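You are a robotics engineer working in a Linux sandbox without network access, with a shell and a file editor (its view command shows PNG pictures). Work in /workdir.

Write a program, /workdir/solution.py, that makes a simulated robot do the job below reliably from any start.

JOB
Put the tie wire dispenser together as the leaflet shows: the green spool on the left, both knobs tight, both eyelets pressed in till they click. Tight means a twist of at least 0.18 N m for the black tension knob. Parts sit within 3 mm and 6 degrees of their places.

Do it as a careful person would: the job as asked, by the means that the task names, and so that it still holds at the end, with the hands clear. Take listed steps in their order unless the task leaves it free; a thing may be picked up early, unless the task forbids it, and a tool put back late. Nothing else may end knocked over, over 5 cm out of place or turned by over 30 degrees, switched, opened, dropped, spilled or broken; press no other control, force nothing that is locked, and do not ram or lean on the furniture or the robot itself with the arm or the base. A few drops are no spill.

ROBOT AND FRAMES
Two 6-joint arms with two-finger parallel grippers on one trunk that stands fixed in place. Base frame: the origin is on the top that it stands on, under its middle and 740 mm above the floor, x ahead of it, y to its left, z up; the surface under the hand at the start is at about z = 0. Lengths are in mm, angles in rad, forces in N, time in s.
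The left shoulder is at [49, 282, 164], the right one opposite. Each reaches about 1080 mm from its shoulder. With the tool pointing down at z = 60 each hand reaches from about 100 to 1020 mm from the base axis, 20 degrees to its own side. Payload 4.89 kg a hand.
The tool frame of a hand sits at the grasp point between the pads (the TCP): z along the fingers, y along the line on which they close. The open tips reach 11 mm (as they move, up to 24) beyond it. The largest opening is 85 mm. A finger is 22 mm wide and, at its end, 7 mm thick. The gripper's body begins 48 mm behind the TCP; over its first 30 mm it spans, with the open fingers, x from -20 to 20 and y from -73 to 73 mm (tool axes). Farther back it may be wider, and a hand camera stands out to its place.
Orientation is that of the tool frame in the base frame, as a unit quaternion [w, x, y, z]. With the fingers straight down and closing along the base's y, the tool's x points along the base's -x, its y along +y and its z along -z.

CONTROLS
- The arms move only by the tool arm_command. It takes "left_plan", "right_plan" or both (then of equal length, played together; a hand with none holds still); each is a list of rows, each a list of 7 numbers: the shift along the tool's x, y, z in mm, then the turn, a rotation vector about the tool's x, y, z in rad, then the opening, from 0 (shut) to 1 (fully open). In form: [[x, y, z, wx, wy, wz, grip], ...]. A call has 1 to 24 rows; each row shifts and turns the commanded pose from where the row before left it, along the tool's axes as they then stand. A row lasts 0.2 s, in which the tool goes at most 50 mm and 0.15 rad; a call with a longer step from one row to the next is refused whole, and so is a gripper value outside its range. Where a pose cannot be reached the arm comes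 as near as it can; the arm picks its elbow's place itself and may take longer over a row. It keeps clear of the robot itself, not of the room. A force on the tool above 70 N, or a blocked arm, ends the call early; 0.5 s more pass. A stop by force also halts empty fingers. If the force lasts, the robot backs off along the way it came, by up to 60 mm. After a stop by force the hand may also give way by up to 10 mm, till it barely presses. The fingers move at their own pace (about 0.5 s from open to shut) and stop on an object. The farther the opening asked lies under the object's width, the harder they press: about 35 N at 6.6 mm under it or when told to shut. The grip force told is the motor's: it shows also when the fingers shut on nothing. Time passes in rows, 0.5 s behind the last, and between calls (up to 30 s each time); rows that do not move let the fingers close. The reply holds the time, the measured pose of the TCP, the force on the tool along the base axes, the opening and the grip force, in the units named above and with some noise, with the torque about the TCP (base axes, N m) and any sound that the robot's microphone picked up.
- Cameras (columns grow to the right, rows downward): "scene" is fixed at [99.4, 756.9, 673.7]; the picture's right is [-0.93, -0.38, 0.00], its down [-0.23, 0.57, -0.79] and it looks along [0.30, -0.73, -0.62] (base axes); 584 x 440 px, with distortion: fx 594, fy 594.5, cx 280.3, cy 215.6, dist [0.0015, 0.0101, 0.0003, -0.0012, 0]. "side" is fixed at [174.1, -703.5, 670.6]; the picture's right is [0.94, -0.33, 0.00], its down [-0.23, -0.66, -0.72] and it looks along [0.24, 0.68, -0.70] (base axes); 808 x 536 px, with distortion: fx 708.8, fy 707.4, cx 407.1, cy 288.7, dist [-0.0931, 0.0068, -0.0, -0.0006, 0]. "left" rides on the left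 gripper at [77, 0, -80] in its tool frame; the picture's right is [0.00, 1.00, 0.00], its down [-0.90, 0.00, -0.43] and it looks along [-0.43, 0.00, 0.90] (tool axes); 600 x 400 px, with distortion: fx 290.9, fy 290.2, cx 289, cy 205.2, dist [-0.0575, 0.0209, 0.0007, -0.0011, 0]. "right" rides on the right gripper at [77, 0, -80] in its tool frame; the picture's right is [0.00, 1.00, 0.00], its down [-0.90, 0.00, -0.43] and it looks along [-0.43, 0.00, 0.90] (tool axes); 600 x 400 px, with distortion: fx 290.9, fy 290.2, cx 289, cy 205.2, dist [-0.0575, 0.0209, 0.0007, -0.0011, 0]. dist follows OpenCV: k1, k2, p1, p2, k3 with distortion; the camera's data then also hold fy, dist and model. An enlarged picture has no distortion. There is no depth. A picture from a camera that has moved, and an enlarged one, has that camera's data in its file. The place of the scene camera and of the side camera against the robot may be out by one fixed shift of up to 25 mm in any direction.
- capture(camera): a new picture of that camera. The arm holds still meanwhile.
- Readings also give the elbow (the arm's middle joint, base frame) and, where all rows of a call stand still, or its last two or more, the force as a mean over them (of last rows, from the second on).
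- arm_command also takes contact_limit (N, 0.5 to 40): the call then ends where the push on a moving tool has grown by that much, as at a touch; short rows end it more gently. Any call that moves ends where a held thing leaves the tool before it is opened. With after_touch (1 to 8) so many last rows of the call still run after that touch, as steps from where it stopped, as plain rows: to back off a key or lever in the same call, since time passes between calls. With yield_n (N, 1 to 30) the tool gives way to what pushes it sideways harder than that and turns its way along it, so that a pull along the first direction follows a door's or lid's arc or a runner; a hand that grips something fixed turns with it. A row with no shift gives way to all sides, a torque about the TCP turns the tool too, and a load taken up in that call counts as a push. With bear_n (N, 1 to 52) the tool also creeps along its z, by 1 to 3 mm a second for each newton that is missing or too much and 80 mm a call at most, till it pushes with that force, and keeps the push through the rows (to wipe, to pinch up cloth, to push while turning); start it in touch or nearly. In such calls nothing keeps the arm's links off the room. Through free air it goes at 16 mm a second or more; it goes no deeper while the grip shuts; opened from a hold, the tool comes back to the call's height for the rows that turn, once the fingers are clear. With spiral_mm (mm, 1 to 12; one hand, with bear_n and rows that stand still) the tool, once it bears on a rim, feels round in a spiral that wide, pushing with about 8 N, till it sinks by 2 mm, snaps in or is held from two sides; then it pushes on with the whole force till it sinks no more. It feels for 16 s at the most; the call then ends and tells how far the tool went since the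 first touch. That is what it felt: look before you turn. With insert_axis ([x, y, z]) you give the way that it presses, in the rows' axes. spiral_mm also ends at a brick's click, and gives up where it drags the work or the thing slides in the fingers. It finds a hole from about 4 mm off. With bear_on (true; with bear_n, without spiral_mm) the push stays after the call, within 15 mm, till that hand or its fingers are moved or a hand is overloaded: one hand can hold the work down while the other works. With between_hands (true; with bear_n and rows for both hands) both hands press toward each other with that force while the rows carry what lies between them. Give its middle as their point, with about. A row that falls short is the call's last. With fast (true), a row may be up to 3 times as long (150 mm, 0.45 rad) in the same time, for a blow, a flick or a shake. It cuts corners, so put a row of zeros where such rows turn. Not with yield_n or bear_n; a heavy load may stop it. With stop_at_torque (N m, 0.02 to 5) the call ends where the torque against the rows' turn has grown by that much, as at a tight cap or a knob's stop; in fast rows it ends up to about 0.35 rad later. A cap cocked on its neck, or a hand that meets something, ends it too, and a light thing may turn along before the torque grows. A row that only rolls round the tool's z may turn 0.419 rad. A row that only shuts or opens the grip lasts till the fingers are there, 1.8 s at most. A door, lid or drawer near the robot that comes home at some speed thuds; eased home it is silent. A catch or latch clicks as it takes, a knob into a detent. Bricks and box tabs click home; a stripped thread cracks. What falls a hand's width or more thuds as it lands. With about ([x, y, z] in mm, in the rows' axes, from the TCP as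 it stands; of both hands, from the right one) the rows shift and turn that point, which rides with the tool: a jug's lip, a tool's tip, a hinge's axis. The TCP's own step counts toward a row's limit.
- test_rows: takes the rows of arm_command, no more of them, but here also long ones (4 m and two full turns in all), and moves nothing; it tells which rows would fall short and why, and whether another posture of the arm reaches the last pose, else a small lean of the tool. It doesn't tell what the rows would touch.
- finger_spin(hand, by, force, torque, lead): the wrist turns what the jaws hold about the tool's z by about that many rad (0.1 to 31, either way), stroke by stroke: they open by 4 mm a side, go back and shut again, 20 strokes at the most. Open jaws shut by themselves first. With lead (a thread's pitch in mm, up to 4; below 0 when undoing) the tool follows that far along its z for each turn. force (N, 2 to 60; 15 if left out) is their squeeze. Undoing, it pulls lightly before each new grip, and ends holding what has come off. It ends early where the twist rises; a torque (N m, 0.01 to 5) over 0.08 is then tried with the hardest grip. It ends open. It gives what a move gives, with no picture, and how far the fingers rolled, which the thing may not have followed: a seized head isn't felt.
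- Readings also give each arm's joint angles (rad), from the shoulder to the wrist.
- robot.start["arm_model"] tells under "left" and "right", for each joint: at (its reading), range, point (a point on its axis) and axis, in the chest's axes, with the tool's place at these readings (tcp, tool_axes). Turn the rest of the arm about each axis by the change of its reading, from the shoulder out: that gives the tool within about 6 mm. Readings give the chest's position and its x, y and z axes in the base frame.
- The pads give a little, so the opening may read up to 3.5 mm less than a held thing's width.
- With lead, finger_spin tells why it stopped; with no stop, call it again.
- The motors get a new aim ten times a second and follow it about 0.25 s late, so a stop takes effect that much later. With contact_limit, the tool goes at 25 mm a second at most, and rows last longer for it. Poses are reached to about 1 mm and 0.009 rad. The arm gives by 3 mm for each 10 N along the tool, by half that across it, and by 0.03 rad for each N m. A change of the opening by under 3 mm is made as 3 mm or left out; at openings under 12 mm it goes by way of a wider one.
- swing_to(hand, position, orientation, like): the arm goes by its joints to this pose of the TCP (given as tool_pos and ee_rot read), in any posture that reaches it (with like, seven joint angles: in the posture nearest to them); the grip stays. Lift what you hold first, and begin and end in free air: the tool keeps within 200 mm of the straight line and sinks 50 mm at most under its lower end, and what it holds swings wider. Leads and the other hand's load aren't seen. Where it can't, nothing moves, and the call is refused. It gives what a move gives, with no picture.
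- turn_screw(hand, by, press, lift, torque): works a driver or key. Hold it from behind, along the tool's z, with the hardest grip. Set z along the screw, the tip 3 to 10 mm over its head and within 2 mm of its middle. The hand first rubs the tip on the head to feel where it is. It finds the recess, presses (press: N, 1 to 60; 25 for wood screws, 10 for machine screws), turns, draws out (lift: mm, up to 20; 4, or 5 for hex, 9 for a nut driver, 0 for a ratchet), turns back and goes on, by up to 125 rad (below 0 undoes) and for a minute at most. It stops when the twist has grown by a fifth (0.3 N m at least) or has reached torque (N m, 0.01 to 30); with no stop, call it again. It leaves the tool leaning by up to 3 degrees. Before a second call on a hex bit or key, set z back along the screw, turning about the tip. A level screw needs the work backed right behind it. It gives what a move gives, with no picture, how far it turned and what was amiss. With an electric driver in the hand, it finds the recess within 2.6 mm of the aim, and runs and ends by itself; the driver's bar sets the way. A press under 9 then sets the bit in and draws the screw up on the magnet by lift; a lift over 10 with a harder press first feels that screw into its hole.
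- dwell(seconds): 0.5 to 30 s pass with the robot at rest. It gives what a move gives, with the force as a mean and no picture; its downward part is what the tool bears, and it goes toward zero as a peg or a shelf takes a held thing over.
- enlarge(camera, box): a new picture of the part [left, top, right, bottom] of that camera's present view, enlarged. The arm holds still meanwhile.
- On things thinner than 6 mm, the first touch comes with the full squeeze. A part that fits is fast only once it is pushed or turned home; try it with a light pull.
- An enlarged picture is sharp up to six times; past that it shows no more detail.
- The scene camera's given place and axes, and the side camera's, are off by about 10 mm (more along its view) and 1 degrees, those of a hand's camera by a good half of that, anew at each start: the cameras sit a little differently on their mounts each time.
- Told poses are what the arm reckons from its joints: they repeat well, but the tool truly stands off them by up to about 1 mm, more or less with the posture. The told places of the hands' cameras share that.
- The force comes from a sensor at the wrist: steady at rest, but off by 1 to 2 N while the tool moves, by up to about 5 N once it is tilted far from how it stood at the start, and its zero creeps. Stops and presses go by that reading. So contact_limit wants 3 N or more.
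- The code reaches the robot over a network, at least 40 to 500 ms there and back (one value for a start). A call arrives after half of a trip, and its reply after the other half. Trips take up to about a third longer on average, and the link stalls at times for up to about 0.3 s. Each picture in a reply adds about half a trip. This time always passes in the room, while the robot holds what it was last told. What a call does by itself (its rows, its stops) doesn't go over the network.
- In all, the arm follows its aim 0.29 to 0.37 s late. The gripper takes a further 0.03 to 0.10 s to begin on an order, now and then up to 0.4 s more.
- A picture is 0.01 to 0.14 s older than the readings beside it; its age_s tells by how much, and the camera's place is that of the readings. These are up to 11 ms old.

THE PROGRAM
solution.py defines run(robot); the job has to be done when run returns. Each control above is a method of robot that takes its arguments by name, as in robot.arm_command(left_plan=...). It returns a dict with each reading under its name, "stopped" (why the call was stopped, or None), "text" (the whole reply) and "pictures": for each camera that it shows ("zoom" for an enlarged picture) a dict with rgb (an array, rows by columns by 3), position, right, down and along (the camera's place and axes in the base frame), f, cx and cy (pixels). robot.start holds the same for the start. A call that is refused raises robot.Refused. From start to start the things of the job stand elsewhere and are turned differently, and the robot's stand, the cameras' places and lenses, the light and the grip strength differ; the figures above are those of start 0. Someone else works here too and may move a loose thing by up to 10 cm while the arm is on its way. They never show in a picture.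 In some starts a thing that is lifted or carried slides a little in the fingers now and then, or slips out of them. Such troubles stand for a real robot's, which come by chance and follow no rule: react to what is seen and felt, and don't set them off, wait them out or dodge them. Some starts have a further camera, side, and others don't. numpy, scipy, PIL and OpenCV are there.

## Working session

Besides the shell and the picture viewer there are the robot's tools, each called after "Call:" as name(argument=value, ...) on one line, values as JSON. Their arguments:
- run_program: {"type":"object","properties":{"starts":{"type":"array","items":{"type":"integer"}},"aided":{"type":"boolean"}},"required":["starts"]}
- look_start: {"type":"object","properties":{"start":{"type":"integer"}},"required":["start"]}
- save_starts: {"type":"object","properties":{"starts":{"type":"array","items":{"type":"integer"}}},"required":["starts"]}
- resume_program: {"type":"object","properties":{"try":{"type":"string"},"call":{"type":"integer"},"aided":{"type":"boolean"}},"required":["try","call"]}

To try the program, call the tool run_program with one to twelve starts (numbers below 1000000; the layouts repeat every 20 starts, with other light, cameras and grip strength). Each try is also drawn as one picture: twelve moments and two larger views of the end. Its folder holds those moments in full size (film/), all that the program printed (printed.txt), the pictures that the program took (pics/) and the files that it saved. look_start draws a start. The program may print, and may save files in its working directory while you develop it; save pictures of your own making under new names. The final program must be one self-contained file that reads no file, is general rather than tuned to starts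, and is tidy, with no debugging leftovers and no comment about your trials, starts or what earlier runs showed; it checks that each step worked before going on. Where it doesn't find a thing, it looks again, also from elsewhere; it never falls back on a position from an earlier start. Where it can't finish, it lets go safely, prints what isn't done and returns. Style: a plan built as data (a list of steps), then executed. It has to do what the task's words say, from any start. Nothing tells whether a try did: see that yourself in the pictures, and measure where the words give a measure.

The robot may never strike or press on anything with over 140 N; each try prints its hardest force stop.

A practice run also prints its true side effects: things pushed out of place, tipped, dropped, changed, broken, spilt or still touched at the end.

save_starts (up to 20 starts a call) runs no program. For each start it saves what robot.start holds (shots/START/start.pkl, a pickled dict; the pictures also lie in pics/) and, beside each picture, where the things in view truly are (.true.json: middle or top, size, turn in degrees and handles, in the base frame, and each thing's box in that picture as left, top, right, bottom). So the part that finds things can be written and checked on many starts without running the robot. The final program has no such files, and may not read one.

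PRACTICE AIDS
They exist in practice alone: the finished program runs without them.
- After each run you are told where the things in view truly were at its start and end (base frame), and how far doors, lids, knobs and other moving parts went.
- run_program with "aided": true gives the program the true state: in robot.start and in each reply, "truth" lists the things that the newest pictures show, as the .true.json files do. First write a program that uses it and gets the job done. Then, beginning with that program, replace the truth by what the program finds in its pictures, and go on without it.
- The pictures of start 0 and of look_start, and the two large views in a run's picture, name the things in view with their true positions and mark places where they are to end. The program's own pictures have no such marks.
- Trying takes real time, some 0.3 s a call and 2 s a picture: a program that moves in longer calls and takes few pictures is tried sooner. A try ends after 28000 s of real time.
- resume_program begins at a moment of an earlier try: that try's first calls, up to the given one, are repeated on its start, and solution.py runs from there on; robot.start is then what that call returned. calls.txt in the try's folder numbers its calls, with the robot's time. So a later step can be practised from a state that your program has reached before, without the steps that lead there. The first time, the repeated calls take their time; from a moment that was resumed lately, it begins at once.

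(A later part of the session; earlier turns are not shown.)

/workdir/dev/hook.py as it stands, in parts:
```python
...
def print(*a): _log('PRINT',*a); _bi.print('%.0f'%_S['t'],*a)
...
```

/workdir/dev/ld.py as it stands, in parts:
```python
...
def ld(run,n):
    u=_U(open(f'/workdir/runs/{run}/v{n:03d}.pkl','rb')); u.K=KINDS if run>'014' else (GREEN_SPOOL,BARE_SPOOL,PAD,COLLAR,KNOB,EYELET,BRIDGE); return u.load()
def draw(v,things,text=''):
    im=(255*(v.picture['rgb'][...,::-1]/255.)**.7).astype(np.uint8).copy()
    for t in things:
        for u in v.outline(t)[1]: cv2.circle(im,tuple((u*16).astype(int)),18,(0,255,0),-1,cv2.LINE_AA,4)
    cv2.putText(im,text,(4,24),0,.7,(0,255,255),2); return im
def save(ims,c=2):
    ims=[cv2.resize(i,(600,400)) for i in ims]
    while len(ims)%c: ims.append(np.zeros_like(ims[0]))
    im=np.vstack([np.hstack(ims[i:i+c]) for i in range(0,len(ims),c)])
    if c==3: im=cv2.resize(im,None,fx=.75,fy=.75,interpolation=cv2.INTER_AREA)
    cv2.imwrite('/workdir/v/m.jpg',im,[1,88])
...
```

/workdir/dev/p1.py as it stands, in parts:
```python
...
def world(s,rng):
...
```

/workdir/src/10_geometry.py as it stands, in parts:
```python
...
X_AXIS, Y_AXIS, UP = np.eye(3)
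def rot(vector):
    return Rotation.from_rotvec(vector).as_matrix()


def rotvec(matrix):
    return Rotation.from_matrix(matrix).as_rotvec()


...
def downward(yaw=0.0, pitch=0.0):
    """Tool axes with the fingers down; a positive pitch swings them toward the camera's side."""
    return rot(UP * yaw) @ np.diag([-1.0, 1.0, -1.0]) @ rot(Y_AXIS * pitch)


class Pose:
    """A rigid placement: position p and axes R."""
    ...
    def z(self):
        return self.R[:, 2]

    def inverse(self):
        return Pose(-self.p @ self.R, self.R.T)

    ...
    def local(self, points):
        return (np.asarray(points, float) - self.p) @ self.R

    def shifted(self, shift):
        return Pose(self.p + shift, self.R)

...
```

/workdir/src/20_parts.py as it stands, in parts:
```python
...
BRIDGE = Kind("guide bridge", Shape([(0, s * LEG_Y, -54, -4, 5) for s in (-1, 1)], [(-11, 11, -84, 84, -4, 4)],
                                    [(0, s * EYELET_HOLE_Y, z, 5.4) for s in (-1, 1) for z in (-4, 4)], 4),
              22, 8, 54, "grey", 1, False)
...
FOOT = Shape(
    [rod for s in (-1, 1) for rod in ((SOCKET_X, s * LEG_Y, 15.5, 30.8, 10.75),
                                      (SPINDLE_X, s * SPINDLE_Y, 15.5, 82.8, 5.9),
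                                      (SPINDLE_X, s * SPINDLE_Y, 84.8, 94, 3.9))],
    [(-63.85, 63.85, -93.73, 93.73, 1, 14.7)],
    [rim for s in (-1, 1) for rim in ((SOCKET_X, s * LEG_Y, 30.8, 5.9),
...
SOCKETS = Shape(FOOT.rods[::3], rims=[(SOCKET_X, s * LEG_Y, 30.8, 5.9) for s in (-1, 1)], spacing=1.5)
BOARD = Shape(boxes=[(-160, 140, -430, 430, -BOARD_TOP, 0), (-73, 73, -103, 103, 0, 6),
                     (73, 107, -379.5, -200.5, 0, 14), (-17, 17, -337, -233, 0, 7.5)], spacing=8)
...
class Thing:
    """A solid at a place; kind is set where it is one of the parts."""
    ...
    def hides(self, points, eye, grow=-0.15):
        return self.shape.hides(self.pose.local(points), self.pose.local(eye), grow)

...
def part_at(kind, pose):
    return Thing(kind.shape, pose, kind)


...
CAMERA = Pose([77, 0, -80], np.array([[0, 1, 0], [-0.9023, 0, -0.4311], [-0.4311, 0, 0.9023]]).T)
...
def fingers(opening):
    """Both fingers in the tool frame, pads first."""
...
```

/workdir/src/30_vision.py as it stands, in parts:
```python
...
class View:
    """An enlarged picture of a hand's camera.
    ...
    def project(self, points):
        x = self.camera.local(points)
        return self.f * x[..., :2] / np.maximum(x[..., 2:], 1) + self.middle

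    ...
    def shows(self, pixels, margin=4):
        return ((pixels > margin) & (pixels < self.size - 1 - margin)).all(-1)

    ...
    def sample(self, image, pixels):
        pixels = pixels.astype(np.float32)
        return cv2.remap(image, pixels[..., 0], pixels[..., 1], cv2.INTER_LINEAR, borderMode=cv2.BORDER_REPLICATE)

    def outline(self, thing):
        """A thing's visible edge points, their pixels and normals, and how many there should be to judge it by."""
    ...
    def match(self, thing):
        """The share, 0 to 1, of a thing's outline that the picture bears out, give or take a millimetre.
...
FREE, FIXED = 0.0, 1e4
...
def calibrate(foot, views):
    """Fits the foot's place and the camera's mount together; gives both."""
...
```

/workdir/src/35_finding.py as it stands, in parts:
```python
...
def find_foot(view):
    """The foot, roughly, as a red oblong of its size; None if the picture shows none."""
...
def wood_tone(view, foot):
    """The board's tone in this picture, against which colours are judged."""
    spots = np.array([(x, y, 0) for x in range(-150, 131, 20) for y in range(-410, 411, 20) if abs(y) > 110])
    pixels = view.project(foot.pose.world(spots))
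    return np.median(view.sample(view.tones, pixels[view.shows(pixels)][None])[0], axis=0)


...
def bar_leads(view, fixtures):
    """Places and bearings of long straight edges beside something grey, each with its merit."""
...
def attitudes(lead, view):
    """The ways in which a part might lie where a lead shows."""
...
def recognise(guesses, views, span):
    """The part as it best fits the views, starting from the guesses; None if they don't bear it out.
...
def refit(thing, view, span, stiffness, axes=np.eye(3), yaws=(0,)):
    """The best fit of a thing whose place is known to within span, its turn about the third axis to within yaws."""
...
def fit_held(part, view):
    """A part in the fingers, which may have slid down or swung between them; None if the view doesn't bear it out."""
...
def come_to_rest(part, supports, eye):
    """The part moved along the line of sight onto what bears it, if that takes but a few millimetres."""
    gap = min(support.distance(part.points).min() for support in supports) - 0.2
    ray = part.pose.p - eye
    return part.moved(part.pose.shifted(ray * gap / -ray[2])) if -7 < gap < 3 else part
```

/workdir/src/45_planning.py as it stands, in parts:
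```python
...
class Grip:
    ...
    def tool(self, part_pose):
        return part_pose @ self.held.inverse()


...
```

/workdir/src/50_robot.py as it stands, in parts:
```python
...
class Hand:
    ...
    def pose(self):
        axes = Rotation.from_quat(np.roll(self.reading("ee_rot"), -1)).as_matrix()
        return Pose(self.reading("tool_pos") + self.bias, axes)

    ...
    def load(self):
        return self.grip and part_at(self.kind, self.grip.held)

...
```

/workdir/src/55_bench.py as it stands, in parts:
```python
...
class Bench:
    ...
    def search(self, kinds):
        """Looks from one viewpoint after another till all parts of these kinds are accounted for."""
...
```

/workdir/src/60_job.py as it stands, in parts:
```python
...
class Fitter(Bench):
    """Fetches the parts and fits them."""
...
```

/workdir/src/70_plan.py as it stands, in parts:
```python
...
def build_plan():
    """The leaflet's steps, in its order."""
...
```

Call:
run_program(starts=[1012,1032], aided=true)

```text
start 1012: the program ran to its end; ended at 894 s after 537 calls; force stops 0; side effects: none; picture: runs/027_start1012/film.png
truly, at the start (base frame, mm): wire guide bridge middle [478.0, -240.0, 27.0], turned -150.0 degrees; cork brake pad middle [278.0, 462.0, 19.0], turned -96.0 degrees; green wire spool middle [424.0, 433.0, 39.0], turned -15.0 degrees; blue thrust collar middle [187.0, 293.0, 6.0], turned 107.0 degrees; cork brake pad middle [337.0, 220.0, 19.0], turned -16.0 degrees; bare wire spool middle [438.0, 312.0, 39.0], turned -166.0 degrees; blue thrust collar middle [232.0, 394.0, 20.0], turned 161.0 degrees; black tension knob middle [242.0, -140.0, 22.0], turned -19.0 degrees; white guide eyelet middle [398.0, -148.0, 23.0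], turned 73.0 degrees; black tension knob middle [184.0, -196.0, 8.0], turned 176.0 degrees; white guide eyelet middle [306.0, -164.0, 23.0], turned 137.0 degrees; tie wire leaflet middle [643.0, 144.0, 133.0], turned -88.0 degrees; red dispenser foot middle [375.0, 80.0, 62.0], turned -90.0 degrees; tie wire work board middle [365.0, 80.0, 14.0], turned -90.0 degrees
truly, at the end (base frame, mm): wire guide bridge middle [333.0, 80.0, 59.0], turned 90.0 degrees; cork brake pad middle [402.0, 127.0, 34.0], turned -159.0 degrees; green wire spool middle [403.0, 128.0, 64.0], turned -76.0 degrees; blue thrust collar middle [403.0, 128.0, 95.0], turned 91.0 degrees; cork brake pad middle [402.0, 31.0, 34.0], turned 16.0 degrees; bare wire spool middle [403.0, 31.0, 64.0], turned 164.0 degrees; blue thrust collar middle [402.0, 32.0, 95.0], turned 115.0 degrees; black tension knob middle [402.0, 32.0, 109.0], turned 120.0 degrees; white guide eyelet middle [334.0, 128.0, 90.0], turned 101.0 degrees; black tension knob middle [403.0, 128.0, 109.0], turned -17.0 degrees; white guide eyelet middle [333.0, 32.0, 90.0], turned 152.0 degrees
688 guide bridge: the guide bridge isn't where it was seen
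894 The dispenser is put together.

start 1032: the program ran to its end; ended at 926 s after 500 calls; force stops 0; side effects: none; picture: runs/027_start1032/film.png
truly, at the start (base frame, mm): wire guide bridge middle [478.0, -240.0, 27.0], turned -150.0 degrees; cork brake pad middle [278.0, 462.0, 19.0], turned -96.0 degrees; green wire spool middle [424.0, 433.0, 39.0], turned -15.0 degrees; blue thrust collar middle [187.0, 293.0, 6.0], turned 107.0 degrees; cork brake pad middle [337.0, 220.0, 19.0], turned -16.0 degrees; bare wire spool middle [438.0, 312.0, 39.0], turned -166.0 degrees; blue thrust collar middle [232.0, 394.0, 20.0], turned 161.0 degrees; black tension knob middle [242.0, -140.0, 22.0], turned -19.0 degrees; white guide eyelet middle [398.0, -148.0, 23.0], turned 73.0 degrees; black tension knob middle [184.0, -196.0, 8.0], turned 176.0 degrees; white guide eyelet middle [306.0, -164.0, 23.0], turned 137.0 degrees; tie wire leaflet middle [643.0, 144.0, 133.0], turned -88.0 degrees; red dispenser foot middle [375.0, 80.0, 62.0], turned -90.0 degrees; tie wire work board middle [365.0, 80.0, 14.0], turned -90.0 degrees
truly, at the end (base frame, mm): wire guide bridge middle [333.0, 80.0, 59.0], turned 90.0 degrees; cork brake pad middle [403.0, 128.0, 34.0], turned -159.0 degrees; green wire spool middle [403.0, 128.0, 64.0], turned -76.0 degrees; blue thrust collar middle [402.0, 128.0, 95.0], turned 91.0 degrees; cork brake pad middle [402.0, 32.0, 34.0], turned 15.0 degrees; bare wire spool middle [402.0, 32.0, 64.0], turned 164.0 degrees; blue thrust collar middle [401.0, 32.0, 95.0], turned 114.0 degrees; black tension knob middle [402.0, 32.0, 109.0], turned 118.0 degrees; white guide eyelet middle [333.0, 128.0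, 90.0], turned 83.0 degrees; black tension knob middle [402.0, 128.0, 109.0], turned -17.0 degrees; white guide eyelet middle [333.0, 32.0, 90.0], turned 153.0 degrees
696 guide bridge: the guide bridge isn't where it was seen
926 The dispenser is put together.
```

```bash
cd /workdir && cat > dev/rz.py <<'EOF'
exec(open('/workdir/dev/ld.py').read())
import json
def pictures(run):
    calls=[int(l.split()[0]) for l in open(f'runs/{run}/calls.txt') if 'enlarge' in l]
    pics=sorted(glob.glob(f'runs/{run}/pics/*_zoom.png'),key=lambda f:int(f.split('/')[-1].split('_')[0]))
    return dict(zip(calls,pics))
def pic(f):
    d=json.load(open(f[:-3]+'json')); d['rgb']=cv2.imread(f)[...,::-1].copy(); return d
def view(f,mount=Pose(),wood=(0,0,0),w=85,screens=()):
    p=pic(f); v=View(p,mount,wood); v.picture=p; v.tool=v.told@CAMERA.inverse(); v.screens=[Thing(fingers(w),v.tool),*screens]; return v
def setup(run):
    M=pictures(run); C=sorted(M); foot=find_foot(view(M[C[0]])); out={}
    for i,n in enumerate(('left','right')):
        vs=[view(M[c]) for c in C[1+4*i:5+4*i]]; f,m=calibrate(foot,vs); w=view(M[C[9+i]],m); out[n]=(f,m,wood_tone(w,f))
    return M,out
EOF
cat > dev/z1.py <<'EOF'
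exec(open('/workdir/dev/rz.py').read())
M,S=setup('026_start1012'); pickle.dump({k:(v[0].pose.p,v[0].pose.R,v[1].p,v[1].R,v[2]) for k,v in S.items()},open('/tmp/S.pkl','wb'))
for k,v in S.items(): print(k,v[0].pose.p,np.degrees(rotvec(v[0].pose.R)),v[1].p,np.degrees(rotvec(v[1].R)))
foot,mount,wood=S['left']; ims=[]
for c in (500,508):
    v=view(M[c],mount,wood,22); print(c,'tool',v.tool.p,np.degrees(rotvec(v.tool.R@downward().T)))
    for st in (-25,):
      for yaw in (0,np.pi):
        held=part_at(BRIDGE,Pose(v.tool.p+[0,st,-21],rot(UP*yaw)))
        s=fit_held(held,v); print('  held',s and (s.pose.p,np.degrees(rotvec(s.pose.R@rot(UP*yaw).T)),round(v.match(s),2),v.tool.local(s.pose.p)))
    if s: ims.append(draw(v,[s],str(c)))
    v=view(M[c+1],mount,wood,22,[s]); e=Thing(SOCKETS,foot.pose); r=refit(e,v,6,(0,0,10,FIXED,FIXED,0)); print('  sockets',r.pose.p,np.degrees(rotvec(r.pose.R)),v.match(r)); ims.append(draw(v,[r],str(c+1)))
save(ims)
EOF
python dev/z1.py; grep -h -B2 -A6 "measure_dispenser .* <seat guide bridge" runs/027_start1012/log.txt | cut -c1-200
```

```text
left [375.13  78.8   14.05] [ 0.    0.   -0.77] [-0.88 -1.03  6.39] [ 0.04 -0.2   0.05]
right [375.05  80.23  13.78] [ 0.    0.   -0.32] [ 0.32 -1.34  1.94] [-0.01  0.09 -0.39]
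500 tool [244.86 106.39 164.42] [  0.15   0.06 -90.69]
  held (array([244.97,  81.18, 143.45]), array([-0.11, -0.01, -1.16]), np.float64(0.8), array([-25.26,   0.4 ,  20.91]))
  held (array([244.97,  81.18, 143.45]), array([-0.11, -0.01, -1.16]), np.float64(0.8), array([-25.26,   0.4 ,  20.91]))
  sockets [374.48  76.95  14.05] [ 0.    0.   -0.83] 0.5734871473258634
508 tool [242.93 105.52 165.59] [  0.15  -0.01 -89.71]
  held (array([243.39,  80.23, 144.96]), array([-0.63, -0.  , -0.31]), np.float64(0.86), array([-25.32,   0.3 ,  20.58]))
  held (array([243.39,  80.23, 144.96]), array([-0.63, -0.  , -0.31]), np.float64(0.86), array([-25.32,   0.3 ,  20.58]))
  sockets [374.53  76.99  14.05] [ 0.    0.   -0.94] 0.5705138425326699
 757.8     < measure_load 0.01
 757.8    < carry <placing [333.3  79.9  84.1] drop 0>
 757.8    > measure_dispenser left <seat guide bridge +0>
 757.8     #092 refit <thing [375.8  79.   14.3] z[-0.  0.  1.]> -> <thing [375.1  76.9  14.3] z[-0.  0.  1.]> m 0.68   0.2s
 757.8    < measure_dispenser [375.1  76.9  14.3] z[-0.  0.  1.]
 763.6    c443 L 5  [333.4 103.5 165.4] F [ 0.2  0.5 -1.9] Tz 0.030 w 22.1 g 20.5 j6 -1.05   
 765.0    c444 L 3  [332.9 103.5 124.9] F [-0.1 -0.1 -1.5] Tz 0.030 w 22.1 g 19.8 j6 -1.05   
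 766.5    c445 L 5 {'contact_limit': 5.5} [333.7 103.5 118.9] F [ 0.7  1.9 -1. ] Tz 0.080 w 22.1 g 20.0 j6 -1.04  stopped in row 4 (left hand): the force on the tool changed by as much as was asked; t
 768.3    c446 L 4 {'contact_limit': 6.5} [333.2 103.7 134.5] F [ 0.3  0.3 -1.3] Tz 0.010 w 22.1 g 19.4 j6 -1.05   
--
 770.7     < measure_load 0.00
 770.7    < carry <placing [333.3  79.9  84.1] drop 0>
 770.7    > measure_dispenser left <seat guide bridge +0>
 770.7     #094 refit <thing [375.8  79.   14.3] z[-0.  0.  1.]> -> <thing [374.9  76.9  14.3] z[-0.  0.  1.]> m 0.56   0.2s
 770.7    < measure_dispenser [374.9  76.9  14.3] z[-0.  0.  1.]
 774.0    c451 L 5  [333.5 103.8 166.3] F [-0.1  0.3 -1.5] Tz 0.020 w 22.1 g 19.6 j6 -1.05   
 775.5    c452 L 3  [333.5 103.6 124.8] F [ 0.   0.1 -1.4] Tz 0.040 w 22.1 g 19.7 j6 -1.04   
 777.0    c453 L 5 {'contact_limit': 5.5} [333.1 103.2 119.6] F [ 0.7  0.2 -1.2] Tz 0.030 w 22.1 g 20.0 j6 -1.04  stopped in row 3 (left hand): the force on the tool changed by as much as was asked; t
 780.6    c454 L 2 {'bear_n': 9, 'spiral_mm': 3, 'insert_axis': [-0.008617959885382899, -0.00149695061911789, 0.9999392435604235]} [333.4 104.3 104.3] F [-0.3  0.1  0.6] Tz 0.040 w 22.1 g 19.9 j6 -1.0
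```

View /workdir/v/m.jpg

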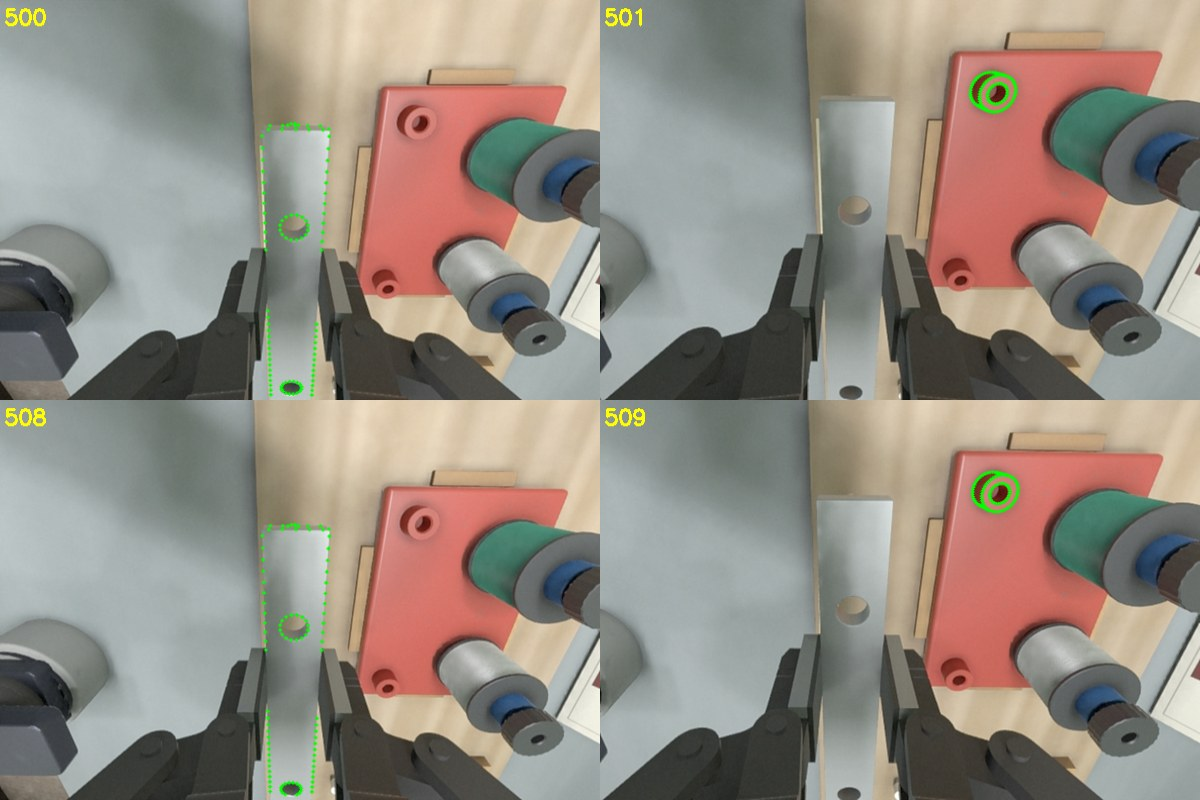

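```bash
cd /workdir && cat > dev/z2.py <<'EOF'
exec(open('/workdir/dev/ld.py').read())
import os
for d in sorted(glob.glob('runs/02[1457]_start*')):
    if not os.path.exists(d+'/log.txt'): continue
    L=open(d+'/log.txt').read().split('\n'); out=[]
    for i,l in enumerate(L):
        m=re.search(r'> measure_dispenser (\w+) <seat guide bridge',l)
        if not m: continue
        n=int(re.search(r'#(\d+)',L[i+1]).group(1)); name,a,k,r,tr=ld(d[5:],n); v=a[1]
        hn=max(int(x) for x in re.findall(r'#(\d+) fit_held','\n'.join(L[:i]))); h=ld(d[5:],hn)
        F=np.array([round((r.pose.p[0]-25)/50)*50+25,round((r.pose.p[1]-30)/50)*50+30,14]); pts=v.outline(r)[0]; ys=r.pose.local(pts)[:,1]
        yaw=lambda R:(np.degrees(np.arctan2(R[1,0],R[0,0]))+45)%90-45
        t=[x for x in L[i:i+8] if 'contact_limit' in x][0]; z=re.search(r'\[ *([\d.-]+) +([\d.-]+) +([\d.-]+) *\]',t)
        sp=[x for x in L[i:i+9] if 'spiral' in x]
        out.append('%s %s tooly %4.0f st %4.0f n %2d/%2d err %s yaw %5.2f(%5.2f) held-tool %5.2f m %.2f z %s %s'%(d[5:],m.group(1)[0],np.degrees(np.arctan2(v.tool.R[1,0],v.tool.R[0,0])),v.tool.local(h[3].pose.p)[0],(ys>0).sum(),(ys<0).sum(),(r.pose.p-F).round(1),yaw(r.pose.R),yaw(a[0].pose.R),yaw(h[3].pose.R)-yaw(v.tool.R),v.match(r),z.group(3),'SP' if sp else ''))
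    print('\n'.join(out))
EOF
python dev/z2.py | sed 's/_start/ /'
```

```text
021 0 r tooly  -90 st    0 n 65/88 err [-0.2 -1.7  0.1] yaw -0.61(-0.51) held-tool -0.19 m 0.84 z 118.3 
021 0 r tooly  -90 st    0 n 62/88 err [ 0.2 -1.6  0.1] yaw -0.65(-0.51) held-tool -0.33 m 0.85 z 118.1 SP
021 11 l tooly   90 st    0 n 88/49 err [-1.9 -0.4  0.2] yaw  0.54( 0.42) held-tool  0.26 m 0.84 z 116.7 
021 11 l tooly   90 st    0 n 88/48 err [-1.9 -0.2  0.2] yaw  0.43( 0.42) held-tool  0.36 m 0.84 z 104.3 
021 13 r tooly  -90 st    0 n 85/88 err [-0.5 -1.1 -0.2] yaw -0.70(-0.35) held-tool -0.17 m 0.80 z 104. 
021 18 r tooly  -90 st    0 n 81/89 err [-0.7 -0.3  0.6] yaw -0.83(-0.40) held-tool -0.28 m 0.82 z 108.7 
021 2 l tooly   89 st  -25 n 88/26 err [-1.1 -1.1  0.3] yaw -0.56(-0.48) held-tool -0.09 m 0.82 z 117.5 
021 2 l tooly   90 st  -25 n 88/19 err [-1.3 -0.7  0.3] yaw -0.49(-0.48) held-tool -0.16 m 0.77 z 118.4 SP
021 204 l tooly   90 st  -26 n 88/ 0 err [-0.2 -0.5  0.3] yaw  0.30( 0.17) held-tool  0.07 m 0.63 z 106. 
021 207 l tooly   90 st  -47 n 88/ 0 err [ 0.4 -0.  -0.1] yaw  0.01(-0.16) held-tool  0.04 m 0.63 z 121.7 
021 207 l tooly   90 st  -47 n 88/ 0 err [ 0.3  0.  -0.1] yaw  0.19(-0.16) held-tool  0.03 m 0.61 z 121.9 SP
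021 209 l tooly   90 st  -25 n 88/ 0 err [-0.5 -2.6 -0.4] yaw -0.55(-0.19) held-tool -0.47 m 0.58 z 103.5 
021 211 l tooly   90 st  -25 n 88/14 err [-2.1  0.8  0.1] yaw  0.27( 0.36) held-tool  0.22 m 0.77 z 103.4 
021 220 r tooly  -90 st   -0 n 50/89 err [-0.2  0.3 -0.5] yaw -0.22( 0.02) held-tool -0.09 m 0.81 z 103.6 
021 225 l tooly   90 st  -45 n 88/ 0 err [ 0.1 -0.8 -0.1] yaw -0.01(-0.14) held-tool  0.03 m 0.64 z 103.3 
021 8 l tooly   90 st  -25 n 89/13 err [-0.6 -0.2 -0.5] yaw -0.09( 0.13) held-tool  0.40 m 0.71 z 103.2 
024 312 l tooly   90 st  -25 n 88/ 0 err [-2.6  0.4  0.4] yaw -0.26( 0.61) held-tool  0.23 m 0.58 z 104.8 
024 313 r tooly  -90 st   -1 n 89/88 err [-0.2  0.5  0.2] yaw -0.67(-0.14) held-tool -0.09 m 0.82 z 118.6 
024 313 r tooly  -90 st   -1 n 88/88 err [-0.4  0.5  0.2] yaw -0.65(-0.14) held-tool -0.05 m 0.81 z 118.3 SP

024 315 l tooly   90 st  -25 n 88/44 err [ 0.1 -2.5 -0.2] yaw -0.29(-0.13) held-tool -0.09 m 0.84 z 105.8 
024 316 r tooly  -90 st    0 n 83/89 err [-0.5  1.6 -0.3] yaw  0.08( 0.12) held-tool  0.06 m 0.84 z 104.1 
024 317 l tooly   90 st  -25 n 88/ 0 err [ 1.3 -0.1  0. ] yaw -0.14(-0.13) held-tool  0.12 m 0.66 z 116.5 
024 317 l tooly   90 st  -25 n 88/ 0 err [ 1.4 -0.1  0. ] yaw -0.15(-0.13) held-tool -0.05 m 0.66 z 117.2 SP
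024 318 r tooly  -90 st   -0 n 78/89 err [ 0.5 -0.1 -0.1] yaw -0.43(-0.02) held-tool -0.15 m 0.78 z 104.4 
024 319 r tooly  -90 st   -0 n 61/88 err [-1.1  0.9 -0.1] yaw  0.01( 0.12) held-tool  0.18 m 0.78 z 104.7 
024 332 l tooly   90 st  -25 n 88/ 0 err [ 0.2 -0.9 -1.1] yaw -0.03( 0.08) held-tool -0.09 m 0.53 z 102. 
024 334 l tooly   90 st  -24 n 89/ 0 err [ 0.9 -0.7 -1.1] yaw -0.46(-0.28) held-tool -0.11 m 0.60 z 118.3 
024 334 l tooly   90 st  -25 n 89/ 0 err [ 1.  -0.8 -1.1] yaw -0.34(-0.28) held-tool -0.13 m 0.61 z 118.4 SP
024 335 l tooly   90 st  -25 n 89/44 err [-1.6  0.7 -0.5] yaw  0.05( 0.27) held-tool -0.08 m 0.86 z 102.7 
024 337 l tooly   90 st  -24 n 88/51 err [-1.   1.2 -0.2] yaw  0.07( 0.26) held-tool  0.09 m 0.86 z 104.5 
025 314 l tooly   90 st  -26 n 88/ 0 err [-1.7  0.2  0.2] yaw -0.01( 0.10) held-tool  0.01 m 0.64 z 104.2 
025 354 l tooly   89 st  -26 n 88/ 8 err [-1.5 -0.9 -0.8] yaw -0.65(-0.33) held-tool -0.34 m 0.69 z 102.5 
025 374 l tooly   90 st  -25 n 88/ 0 err [ 2.  -0.7 -0.6] yaw -0.03( 0.02) held-tool  0.03 m 0.64 z 115.8 
025 374 l tooly   90 st  -25 n 88/ 0 err [ 2.4 -0.2 -0.6] yaw  0.23( 0.02) held-tool -0.10 m 0.64 z 117.6 SP
025 394 l tooly   89 st  -45 n 88/ 0 err [ 1.  -1.7 -0.2] yaw -0.59(-0.36) held-tool -0.13 m 0.62 z 118.4 
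025 394 l tooly   89 st  -45 n 88/ 0 err [ 0.9 -1.6 -0.2] yaw -0.62(-0.36) held-tool -0.17 m 0.61 z 118. SP
025 409 l tooly   90 st  -25 n 89/30 err [-0.8 -1.8  0.2] yaw -0.77(-0.51) held-tool -0.22 m 0.85 z 116.8 
025 409 l tooly   90 st  -25 n 89/28 err [-0.9 -1.5  0.2] yaw -0.76(-0.51) held-tool -0.20 m 0.84 z 103.5 
025 412 l tooly   90 st  -25 n 88/ 0 err [-0.4 -0.1 -0.2] yaw  0.14( 0.12) held-tool  0.18 m 0.57 z 104.3 
025 413 r tooly  -90 st   -0 n 89/88 err [-0.  -0.8  0.7] yaw -0.72(-0.30) held-tool -0.12 m 0.82 z 104.2 
025 415 l tooly   90 st  -25 n 89/32 err [-1.   0.7  0.2] yaw -0.14( 0.24) held-tool  0.09 m 0.87 z 103.9 
025 416 r tooly  -90 st    1 n 89/88 err [-0.8 -0.6  0.7] yaw -0.96(-0.25) held-tool  0.09 m 0.73 z 121.8 
025 416 r tooly  -90 st    1 n 89/88 err [-0.9 -1.   0.7] yaw -1.00(-0.25) held-tool  0.02 m 0.72 z 121.5 SP
025 417 l tooly   90 st  -27 n 88/10 err [-0.2  0.3 -0.3] yaw -0.30(-0.02) held-tool -0.30 m 0.67 z 118. 
025 417 l tooly   90 st  -27 n 89/ 0 err [ 0.1  0.2 -0.3] yaw -0.12(-0.02) held-tool -0.27 m 0.61 z 104.6 
025 418 r tooly  -90 st    1 n 89/89 err [-0.1 -0.1  0.3] yaw -0.45(-0.27) held-tool -0.05 m 0.84 z 104.8 
025 419 r tooly  -90 st   -0 n 80/88 err [-0.7  0.1 -0.8] yaw -0.27( 0.12) held-tool -0.17 m 0.80 z 104.3 
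027 1012 l tooly   89 st  -25 n 88/10 err [ 0.1 -3.1  0.3] yaw -0.94(-0.62) held-tool -0.16 m 0.76 z 118.9 
027 1012 l tooly   89 st  -25 n 88/ 0 err [-0.1 -3.1  0.3] yaw -1.04(-0.62) held-tool -0.34 m 0.60 z 119.6 SP
027 1032 l tooly   90 st  -25 n 88/12 err [-0.8 -0.5  0. ] yaw -0.72(-0.42) held-tool -0.35 m 0.71 z 116.2 
027 1032 l tooly   90 st  -25 n 88/12 err [-1.  -0.7  0. ] yaw -0.81(-0.42) held-tool -0.39 m 0.71 z 103.9 
```

```bash
cd /workdir && cat > dev/z3.py <<'EOF'
import re,glob,sys,collections
C=collections.defaultdict(collections.Counter)
for f in sorted(glob.glob('runs/%s_start*/log.txt'%sys.argv[1])):
    kind=None
    for l in open(f):
        m=re.search(r'> put_in \w+ <seat ([a-z ]+) ',l)
        if m: kind=m.group(1); n=sp=0; ind=l.index('>'); continue
        if kind:
            if '> measure_dispenser' in l: n+=1
            if 'spiral' in l: sp+=1
            if '>' in l[:ind+1] or 'PRINT' in l: C[kind][n,sp,'X' if 'PRINT' in l else '']+=1; kind=None
for k,c in C.items(): print(k,dict(c))
EOF
python dev/z3.py '02[1457]'; cat runs/02[134567]*/printed.txt | sed 's/^[0-9]* //; s/^[^:]*: //' | sort | uniq -c | sort -rn | head -40
```

```text
brake pad {(2, 0, ''): 13, (2, 1, ''): 22, (1, 0, ''): 39, (2, 0, 'X'): 1, (3, 2, ''): 1}
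green spool {(1, 0, ''): 36, (0, 0, 'X'): 2, (2, 0, ''): 1, (2, 1, ''): 1}
bare spool {(1, 0, ''): 36, (2, 1, ''): 1, (0, 0, 'X'): 2, (2, 0, ''): 1}
thrust collar {(1, 0, ''): 73, (2, 1, ''): 2}
tension knob {(1, 0, ''): 74}
guide bridge {(2, 1, ''): 10, (0, 0, 'X'): 1, (2, 0, ''): 4, (1, 0, ''): 23}
guide eyelet {(1, 0, ''): 60, (2, 0, ''): 10, (2, 1, ''): 4, (0, 0, 'X'): 1}
     60 The dispenser is put together.
      9 there is no room to grip the thrust collar
      8 the guide bridge isn't where it was seen
      7 the brake pad isn't where it was seen
      6 the fingers missed the brake pad
      5 the bare spool isn't where it was seen
      5 the bare spool has been moved
      4 no guide bridge is to be seen
      3 the thrust collar isn't where it was seen
      2 the tension knob isn't where it was seen
      2 the guide eyelet is no longer in the right hand
      2 the guide bridge is no longer in the right hand
      2 the guide bridge is no longer in the left hand
      2 the green spool isn't where it was seen
      2 the green spool is no longer in the left hand
      2 the green spool has been moved
      2 the fingers missed the thrust collar
      2 the fingers missed the tension knob
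      2 the brake pad is no longer in the left hand
      2 the brake pad has been moved
      2 the bare spool is no longer in the left hand
      1 there is no room to put the guide eyelet down so held
      1 the thrust collar has been moved
      1 the guide eyelet is no longer in the left hand
      1 the guide bridge is caught on something
      1 the fingers missed the guide bridge
      1 right thrust collar, left knob started, left knob tight, right knob started, right knob tight, guide bridge, left eyelet set in, left eyelet clicked home, right eyelet set in, right eyelet clicked home
      1 guide bridge, left eyelet set in, left eyelet clicked home, right eyelet set in, right eyelet clicked home
```

```bash
cd /workdir && cat > dev/z4.py <<'EOF'
exec(open('/workdir/dev/rz.py').read())
M=pictures('026_start1012'); S=pickle.load(open('/tmp/S.pkl','rb')); s=S['left']; foot=Thing(FOOT,Pose(s[0],s[1])); mount=Pose(s[2],s[3]); wood=s[4]
seats=[x.seat for x in build_plan() if x.action is Fitter.place]; scr=[foot,Thing(BOARD,foot.pose.shifted(-3*UP))]+[part_at(x.kind,foot.pose@x.pose) for x in seats[:8]]
lead=part_at(BRIDGE,foot.pose@seats[8].pose.shifted(UP*5)); ims=[]
def d(p): return p and (p.pose.p,np.degrees(rotvec(p.pose.R)))
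for pair in ((522,525),(528,531),(546,549)):
    vs=[]
    for c in pair:
        vs.append(view(M[c],mount,wood,85,scr)); f=recognise(attitudes(lead,vs[-1]),vs[-2:],30); lead=f or lead; print(c,d(f),f and [round(v.match(f),2) for v in vs])
    if pair[0]>522: ims+= [draw(v,[lead]) for v in vs]
    r=come_to_rest(lead,[foot],vs[-1].camera.p); print(' rest',d(r))
    if pair[0]>522:
        c=pair[1]+3; v=view(M[c],mount,wood,40,scr); seen=refit(r,v,12,(0,0,30,FIXED,FIXED,0),np.eye(3),np.linspace(-.12,.12,13)); print(' last look',d(seen),v.match(seen),'tool',v.tool.p,v.tool.z); ims.append(draw(v,[seen]))
save(ims,3)
EOF
python dev/z4.py
```

```text
522 (array([334.29,  83.75,  95.75]), array([-3.21,  0.06,  0.45])) [np.float64(0.82)]
525 (array([334.84,  83.1 ,  93.79]), array([-4.71, -3.7 ,  0.61])) [np.float64(0.83), np.float64(0.81)]
 rest (array([332.46,  83.09,  98.75]), array([-4.71, -3.7 ,  0.61]))
528 None None
531 (array([334.73,  82.97,  93.99]), array([-4.64, -3.8 ,  0.63])) [np.float64(0.76), np.float64(0.81)]
 rest (array([334.66,  85.47,  99.22]), array([-4.64, -3.8 ,  0.63]))
 last look (array([334.17,  89.63,  99.17]), array([-4.64, -3.81,  0.83])) 0.593642726689273 tool [328.84  92.26 177.88] [ 0.07 -0.08 -0.99]
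546 None None
549 (array([345.11,  80.28,  85.  ]), array([ 0.  , -0.  ,  9.21])) [np.float64(0.74), np.float64(0.68)]
 rest (array([344.3 ,  80.3 ,  86.64]), array([ 0.  , -0.  ,  9.21]))
 last look (array([344.95,  82.07,  86.62]), array([ 0.  , -0.  ,  9.23])) 0.6782216905690343 tool [343.06  80.99 168.61] [ 0.01  0.   -1.  ]
```

View /workdir/v/m.jpg

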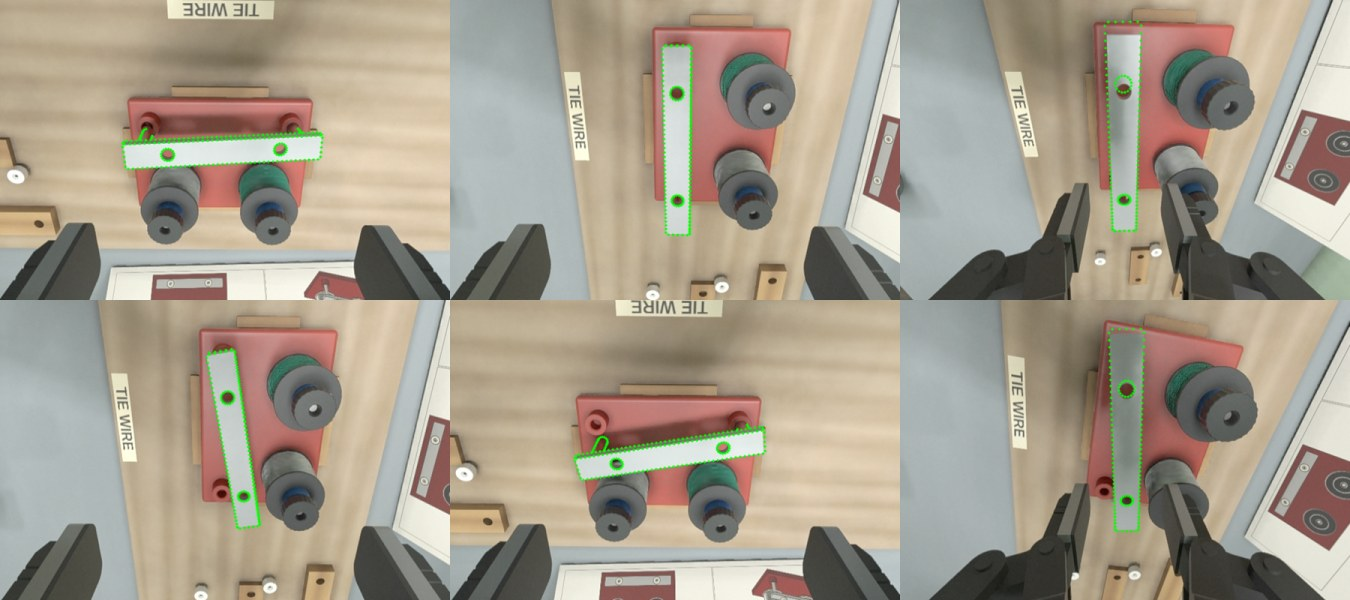

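```bash
cd /workdir && grep -E "recognise <guide bridge" runs/027_start1012/log.txt runs/027_start1032/log.txt runs/025_start412/log.txt -h | cut -c1-230; cat > dev/z5.py <<'EOF'
exec(open('/workdir/dev/rz.py').read())
M=pictures('026_start1012'); S=pickle.load(open('/tmp/S.pkl','rb'))
seats=[x.seat for x in build_plan() if x.action is Fitter.place]
for c,h in ((565,'left'),(566,'left'),(567,'right'),(568,'right'),(577,'left'),(578,'left'),(579,'right'),(580,'right')):
    s=S[h]; foot=Thing(FOOT,Pose(s[0],s[1])); v=view(M[c],Pose(s[2],s[3]),s[4]); true=part_at(BRIDGE,Pose([344,80.5,84.5],rot(UP*.155)))
    px=v.project(true.pose.world([(0,y,4) for y in (-70,-25,0,25,70)])); sh=v.shows(px)
    L=[(round(m,2),l.pose.p.round()) for m,l in bar_leads(v,[Thing(BOARD,foot.pose),foot]) if true.hides(l.pose.p[None],v.camera.p,8)[0]]
    print(c,sh.sum(),v.sample(v.tones,px[sh][None])[0].round(2).tolist() if sh.any() else '',L)
EOF
python dev/z5.py
```

```text
  58.9    #009 recognise <guide bridge [513.4 265.9  65. ] z[-0.001 -0.14   0.99 ]> -> None  0.9s
  58.9    #010 recognise <guide bridge [ 461.4 -232.6   65. ] z[-0.122 -0.069  0.99 ]> -> <guide bridge [ 468.5 -221.9   42.8] z[-0.352  0.733  0.582]> m 0.73 err [-0.7 -0.3  1.3] tilt 54/56  0.8s
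 682.6     #082 recognise <guide bridge [ 473.8 -231.2   65. ] z[-0.123 -0.066  0.99 ]> -> None  0.9s
 687.9     #083 recognise <guide bridge [ 459.2 -227.2   65. ] z[-0.123 -0.066  0.99 ]> -> None  2.2s
 699.8     #084 recognise <guide bridge [513.8 264.7  65. ] z[-0.   -0.14  0.99]> -> None  1.1s
 699.8     #085 recognise <guide bridge [ 456.9 -213.5   65. ] z[-0.14  -0.002  0.99 ]> -> <guide bridge [ 469.9 -204.6   30. ] z[-0.067  0.896  0.439]> m 0.78 err [  3.5   0.  -11. ] tilt 64/66  1.1s
 710.0     #086 recognise <guide bridge [ 462.7 -204.6   65. ] z[-0.14  -0.002  0.99 ]> -> <guide bridge [ 467.8 -204.2   35.1] z[-0.062  0.899  0.434]> m 0.69 err [ 1.4  0.4 -5.8] tilt 64/66  1.0s
 714.9     #087 recognise <guide bridge [ 455.3 -182.5   65. ] z[-0.14  -0.002  0.99 ]> -> <guide bridge [ 467.3 -204.3   39.4] z[-0.042  0.907  0.419]> m 0.66 0.69 err [ 0.4  0.  -1. ] tilt 65/66  2.4s
  65.5    #009 recognise <guide bridge [509.2 270.9  65. ] z[-0.   -0.14  0.99]> -> None  1.0s
  65.5    #010 recognise <guide bridge [ 462.8 -230.7   65. ] z[-0.121 -0.069  0.99 ]> -> <guide bridge [ 468.8 -221.1   37.3] z[-0.373  0.718  0.588]> m 0.79 err [ 0.1  0.9 -4.4] tilt 54/56  0.8s
 690.6     #073 recognise <guide bridge [ 475.5 -232.3   65. ] z[-0.122 -0.067  0.99 ]> -> None  0.7s
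 696.3     #074 recognise <guide bridge [ 457.8 -227.5   65. ] z[-0.122 -0.067  0.99 ]> -> None  2.1s
 709.6     #075 recognise <guide bridge [513.1 270.9  65. ] z[ 0.   -0.14  0.99]> -> None  1.1s
 709.6     #076 recognise <guide bridge [ 458.6 -212.8   65. ] z[-0.139 -0.004  0.99 ]> -> <guide bridge [ 467.1 -203.8   34.9] z[-0.062  0.907  0.417]> m 0.72 err [ 0.7  1.5 -5.5] tilt 65/66  1.1s
 722.0     #077 recognise <guide bridge [ 461.6 -203.9   65. ] z[-0.139 -0.004  0.99 ]> -> <guide bridge [ 466.  -204.5   39.1] z[-0.052  0.916  0.398]> m 0.72 err [-0.7  0.6 -0.8] tilt 67/66  0.9s
 727.4     #078 recognise <guide bridge [ 455.6 -186.3   65. ] z[-0.139 -0.004  0.99 ]> -> <guide bridge [ 466.1 -204.8   39.3] z[-0.052  0.917  0.395]> m 0.72 0.78 err [-0.6  0.3 -0.6] tilt 67/66  2.5s
  50.2    #009 recognise <guide bridge [ 307.5 -340.5   65. ] z[ 0.139 -0.005  0.99 ]> -> None  0.6s
  50.2    #010 recognise <guide bridge [515.5 279.8  65. ] z[-0.002  0.14   0.99 ]> -> None  0.8s
  50.2    #011 recognise <guide bridge [ 466.2 -230.3   65. ] z[-0.121 -0.069  0.99 ]> -> <guide bridge [ 470.4 -222.7   37.3] z[-0.376  0.715  0.59 ]> m 0.82 err [ 1.8 -0.5 -4.4] tilt 54/56  0.7s
 609.9     #078 recognise <guide bridge [ 477.  -233.8   65. ] z[-0.123 -0.067  0.99 ]> -> None  0.6s
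 614.4     #079 recognise <guide bridge [ 459.4 -229.1   65. ] z[-0.123 -0.067  0.99 ]> -> None  1.6s
 624.2     #080 recognise <guide bridge [ 415.3 -341.4   65. ] z[ 0.139 -0.005  0.99 ]> -> None  0.5s
 624.2     #081 recognise <guide bridge [515.  279.8  65. ] z[-0.002  0.14   0.99 ]> -> None  0.7s
 624.2     #082 recognise <guide bridge [ 455.9 -214.9   65. ] z[-0.14  -0.003  0.99 ]> -> <guide bridge [ 469.4 -206.    32.9] z[-0.07  0.9   0.43]> m 0.78 err [ 3.2 -0.6 -7.8] tilt 65/66  0.8s
 632.1     #083 recognise <guide bridge [ 469.9 -206.1   65. ] z[-0.14  -0.003  0.99 ]> -> <guide bridge [ 467.  -205.2   39.4] z[-0.054  0.915  0.399]> m 0.81 err [ 0.4 -0.1 -0.6] tilt 66/66  0.8s
 635.2     #084 recognise <guide bridge [ 446.2 -205.2   65. ] z[-0.14  -0.003  0.99 ]> -> <guide bridge [ 467.3 -205.2   39.3] z[-0.05   0.913  0.405]> m 0.79 0.78 err [ 0.5  0.  -0.8] tilt 66/66  1.9s
565 2 [[0.49000000953674316, -0.23000000417232513, 0.4300000071525574], [0.5, -0.17000000178813934, 0.4099999964237213]] [(np.float64(0.37), array([349.,  91.,  22.])), (np.float64(0.34), array([322.,  92.,  22.])), (np.float64(0.29), array([322.,  90.,  22.]))]
566 1 [[0.5, -0.20000000298023224, 0.41999998688697815]] [(np.float64(0.2), array([347., 111.,  22.])), (np.float64(0.16), array([320., 109.,  22.]))]
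567 2 [[0.550000011920929, -0.14000000059604645, 0.4000000059604645], [0.5400000214576721, -0.17000000178813934, 0.4099999964237213]] [(np.float64(0.26), array([367.,  83.,  22.])), (np.float64(0.41), array([369.,  70.,  22.]))]
568 1 [[0.550000011920929, -0.14000000059604645, 0.4000000059604645]] []
577 5 [[0.3799999952316284, -0.23000000417232513, 0.4300000071525574], [0.4699999988079071, -0.2199999988079071, 0.4300000071525574], [0.5, -0.20000000298023224, 0.41999998688697815], [0.5, -0.17000000178813934, 0.4099999964237213], [0.5, -0.18000000715255737, 0.4099999964237213]] [(np.float64(0.4), array([323.,  57.,  22.])), (np.float64(0.22), array([323.,  54.,  22.]))]
578 5 [[0.3700000047683716, -0.23999999463558197, 0.4300000071525574], [0.46000000834465027, -0.2199999988079071, 0.4300000071525574], [0.5, -0.20999999344348907, 0.41999998688697815], [0.5099999904632568, -0.17000000178813934, 0.4099999964237213], [0.5099999904632568, -0.17000000178813934, 0.4099999964237213]] [(np.float64(0.4), array([323.,  57.,  22.])), (np.float64(0.21), array([322.,  54.,  22.]))]
579 5 [[0.550000011920929, -0.15000000596046448, 0.4000000059604645], [0.550000011920929, -0.15000000596046448, 0.4000000059604645], [0.550000011920929, -0.1599999964237213, 0.4099999964237213], [0.5400000214576721, -0.1899999976158142, 0.4300000071525574], [0.4000000059604645, -0.23000000417232513, 0.4399999976158142]] [(np.float64(0.53), array([332.,  64.,  22.])), (np.float64(0.89), array([352., 108.,  22.])), (np.float64(0.43), array([332.,  56.,  22.]))]
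580 5 [[0.550000011920929, -0.14000000059604645, 0.4000000059604645], [0.550000011920929, -0.14000000059604645, 0.4000000059604645], [0.550000011920929, -0.14000000059604645, 0.4000000059604645], [0.550000011920929, -0.1599999964237213, 0.4099999964237213], [0.4099999964237213, -0.23999999463558197, 0.4399999976158142]] [(np.float64(0.69), array([329.,  80.,  22.])), (np.float64(0.89), array([352., 108.,  22.])), (np.float64(0.36), array([332.,  57.,  22.]))]
```

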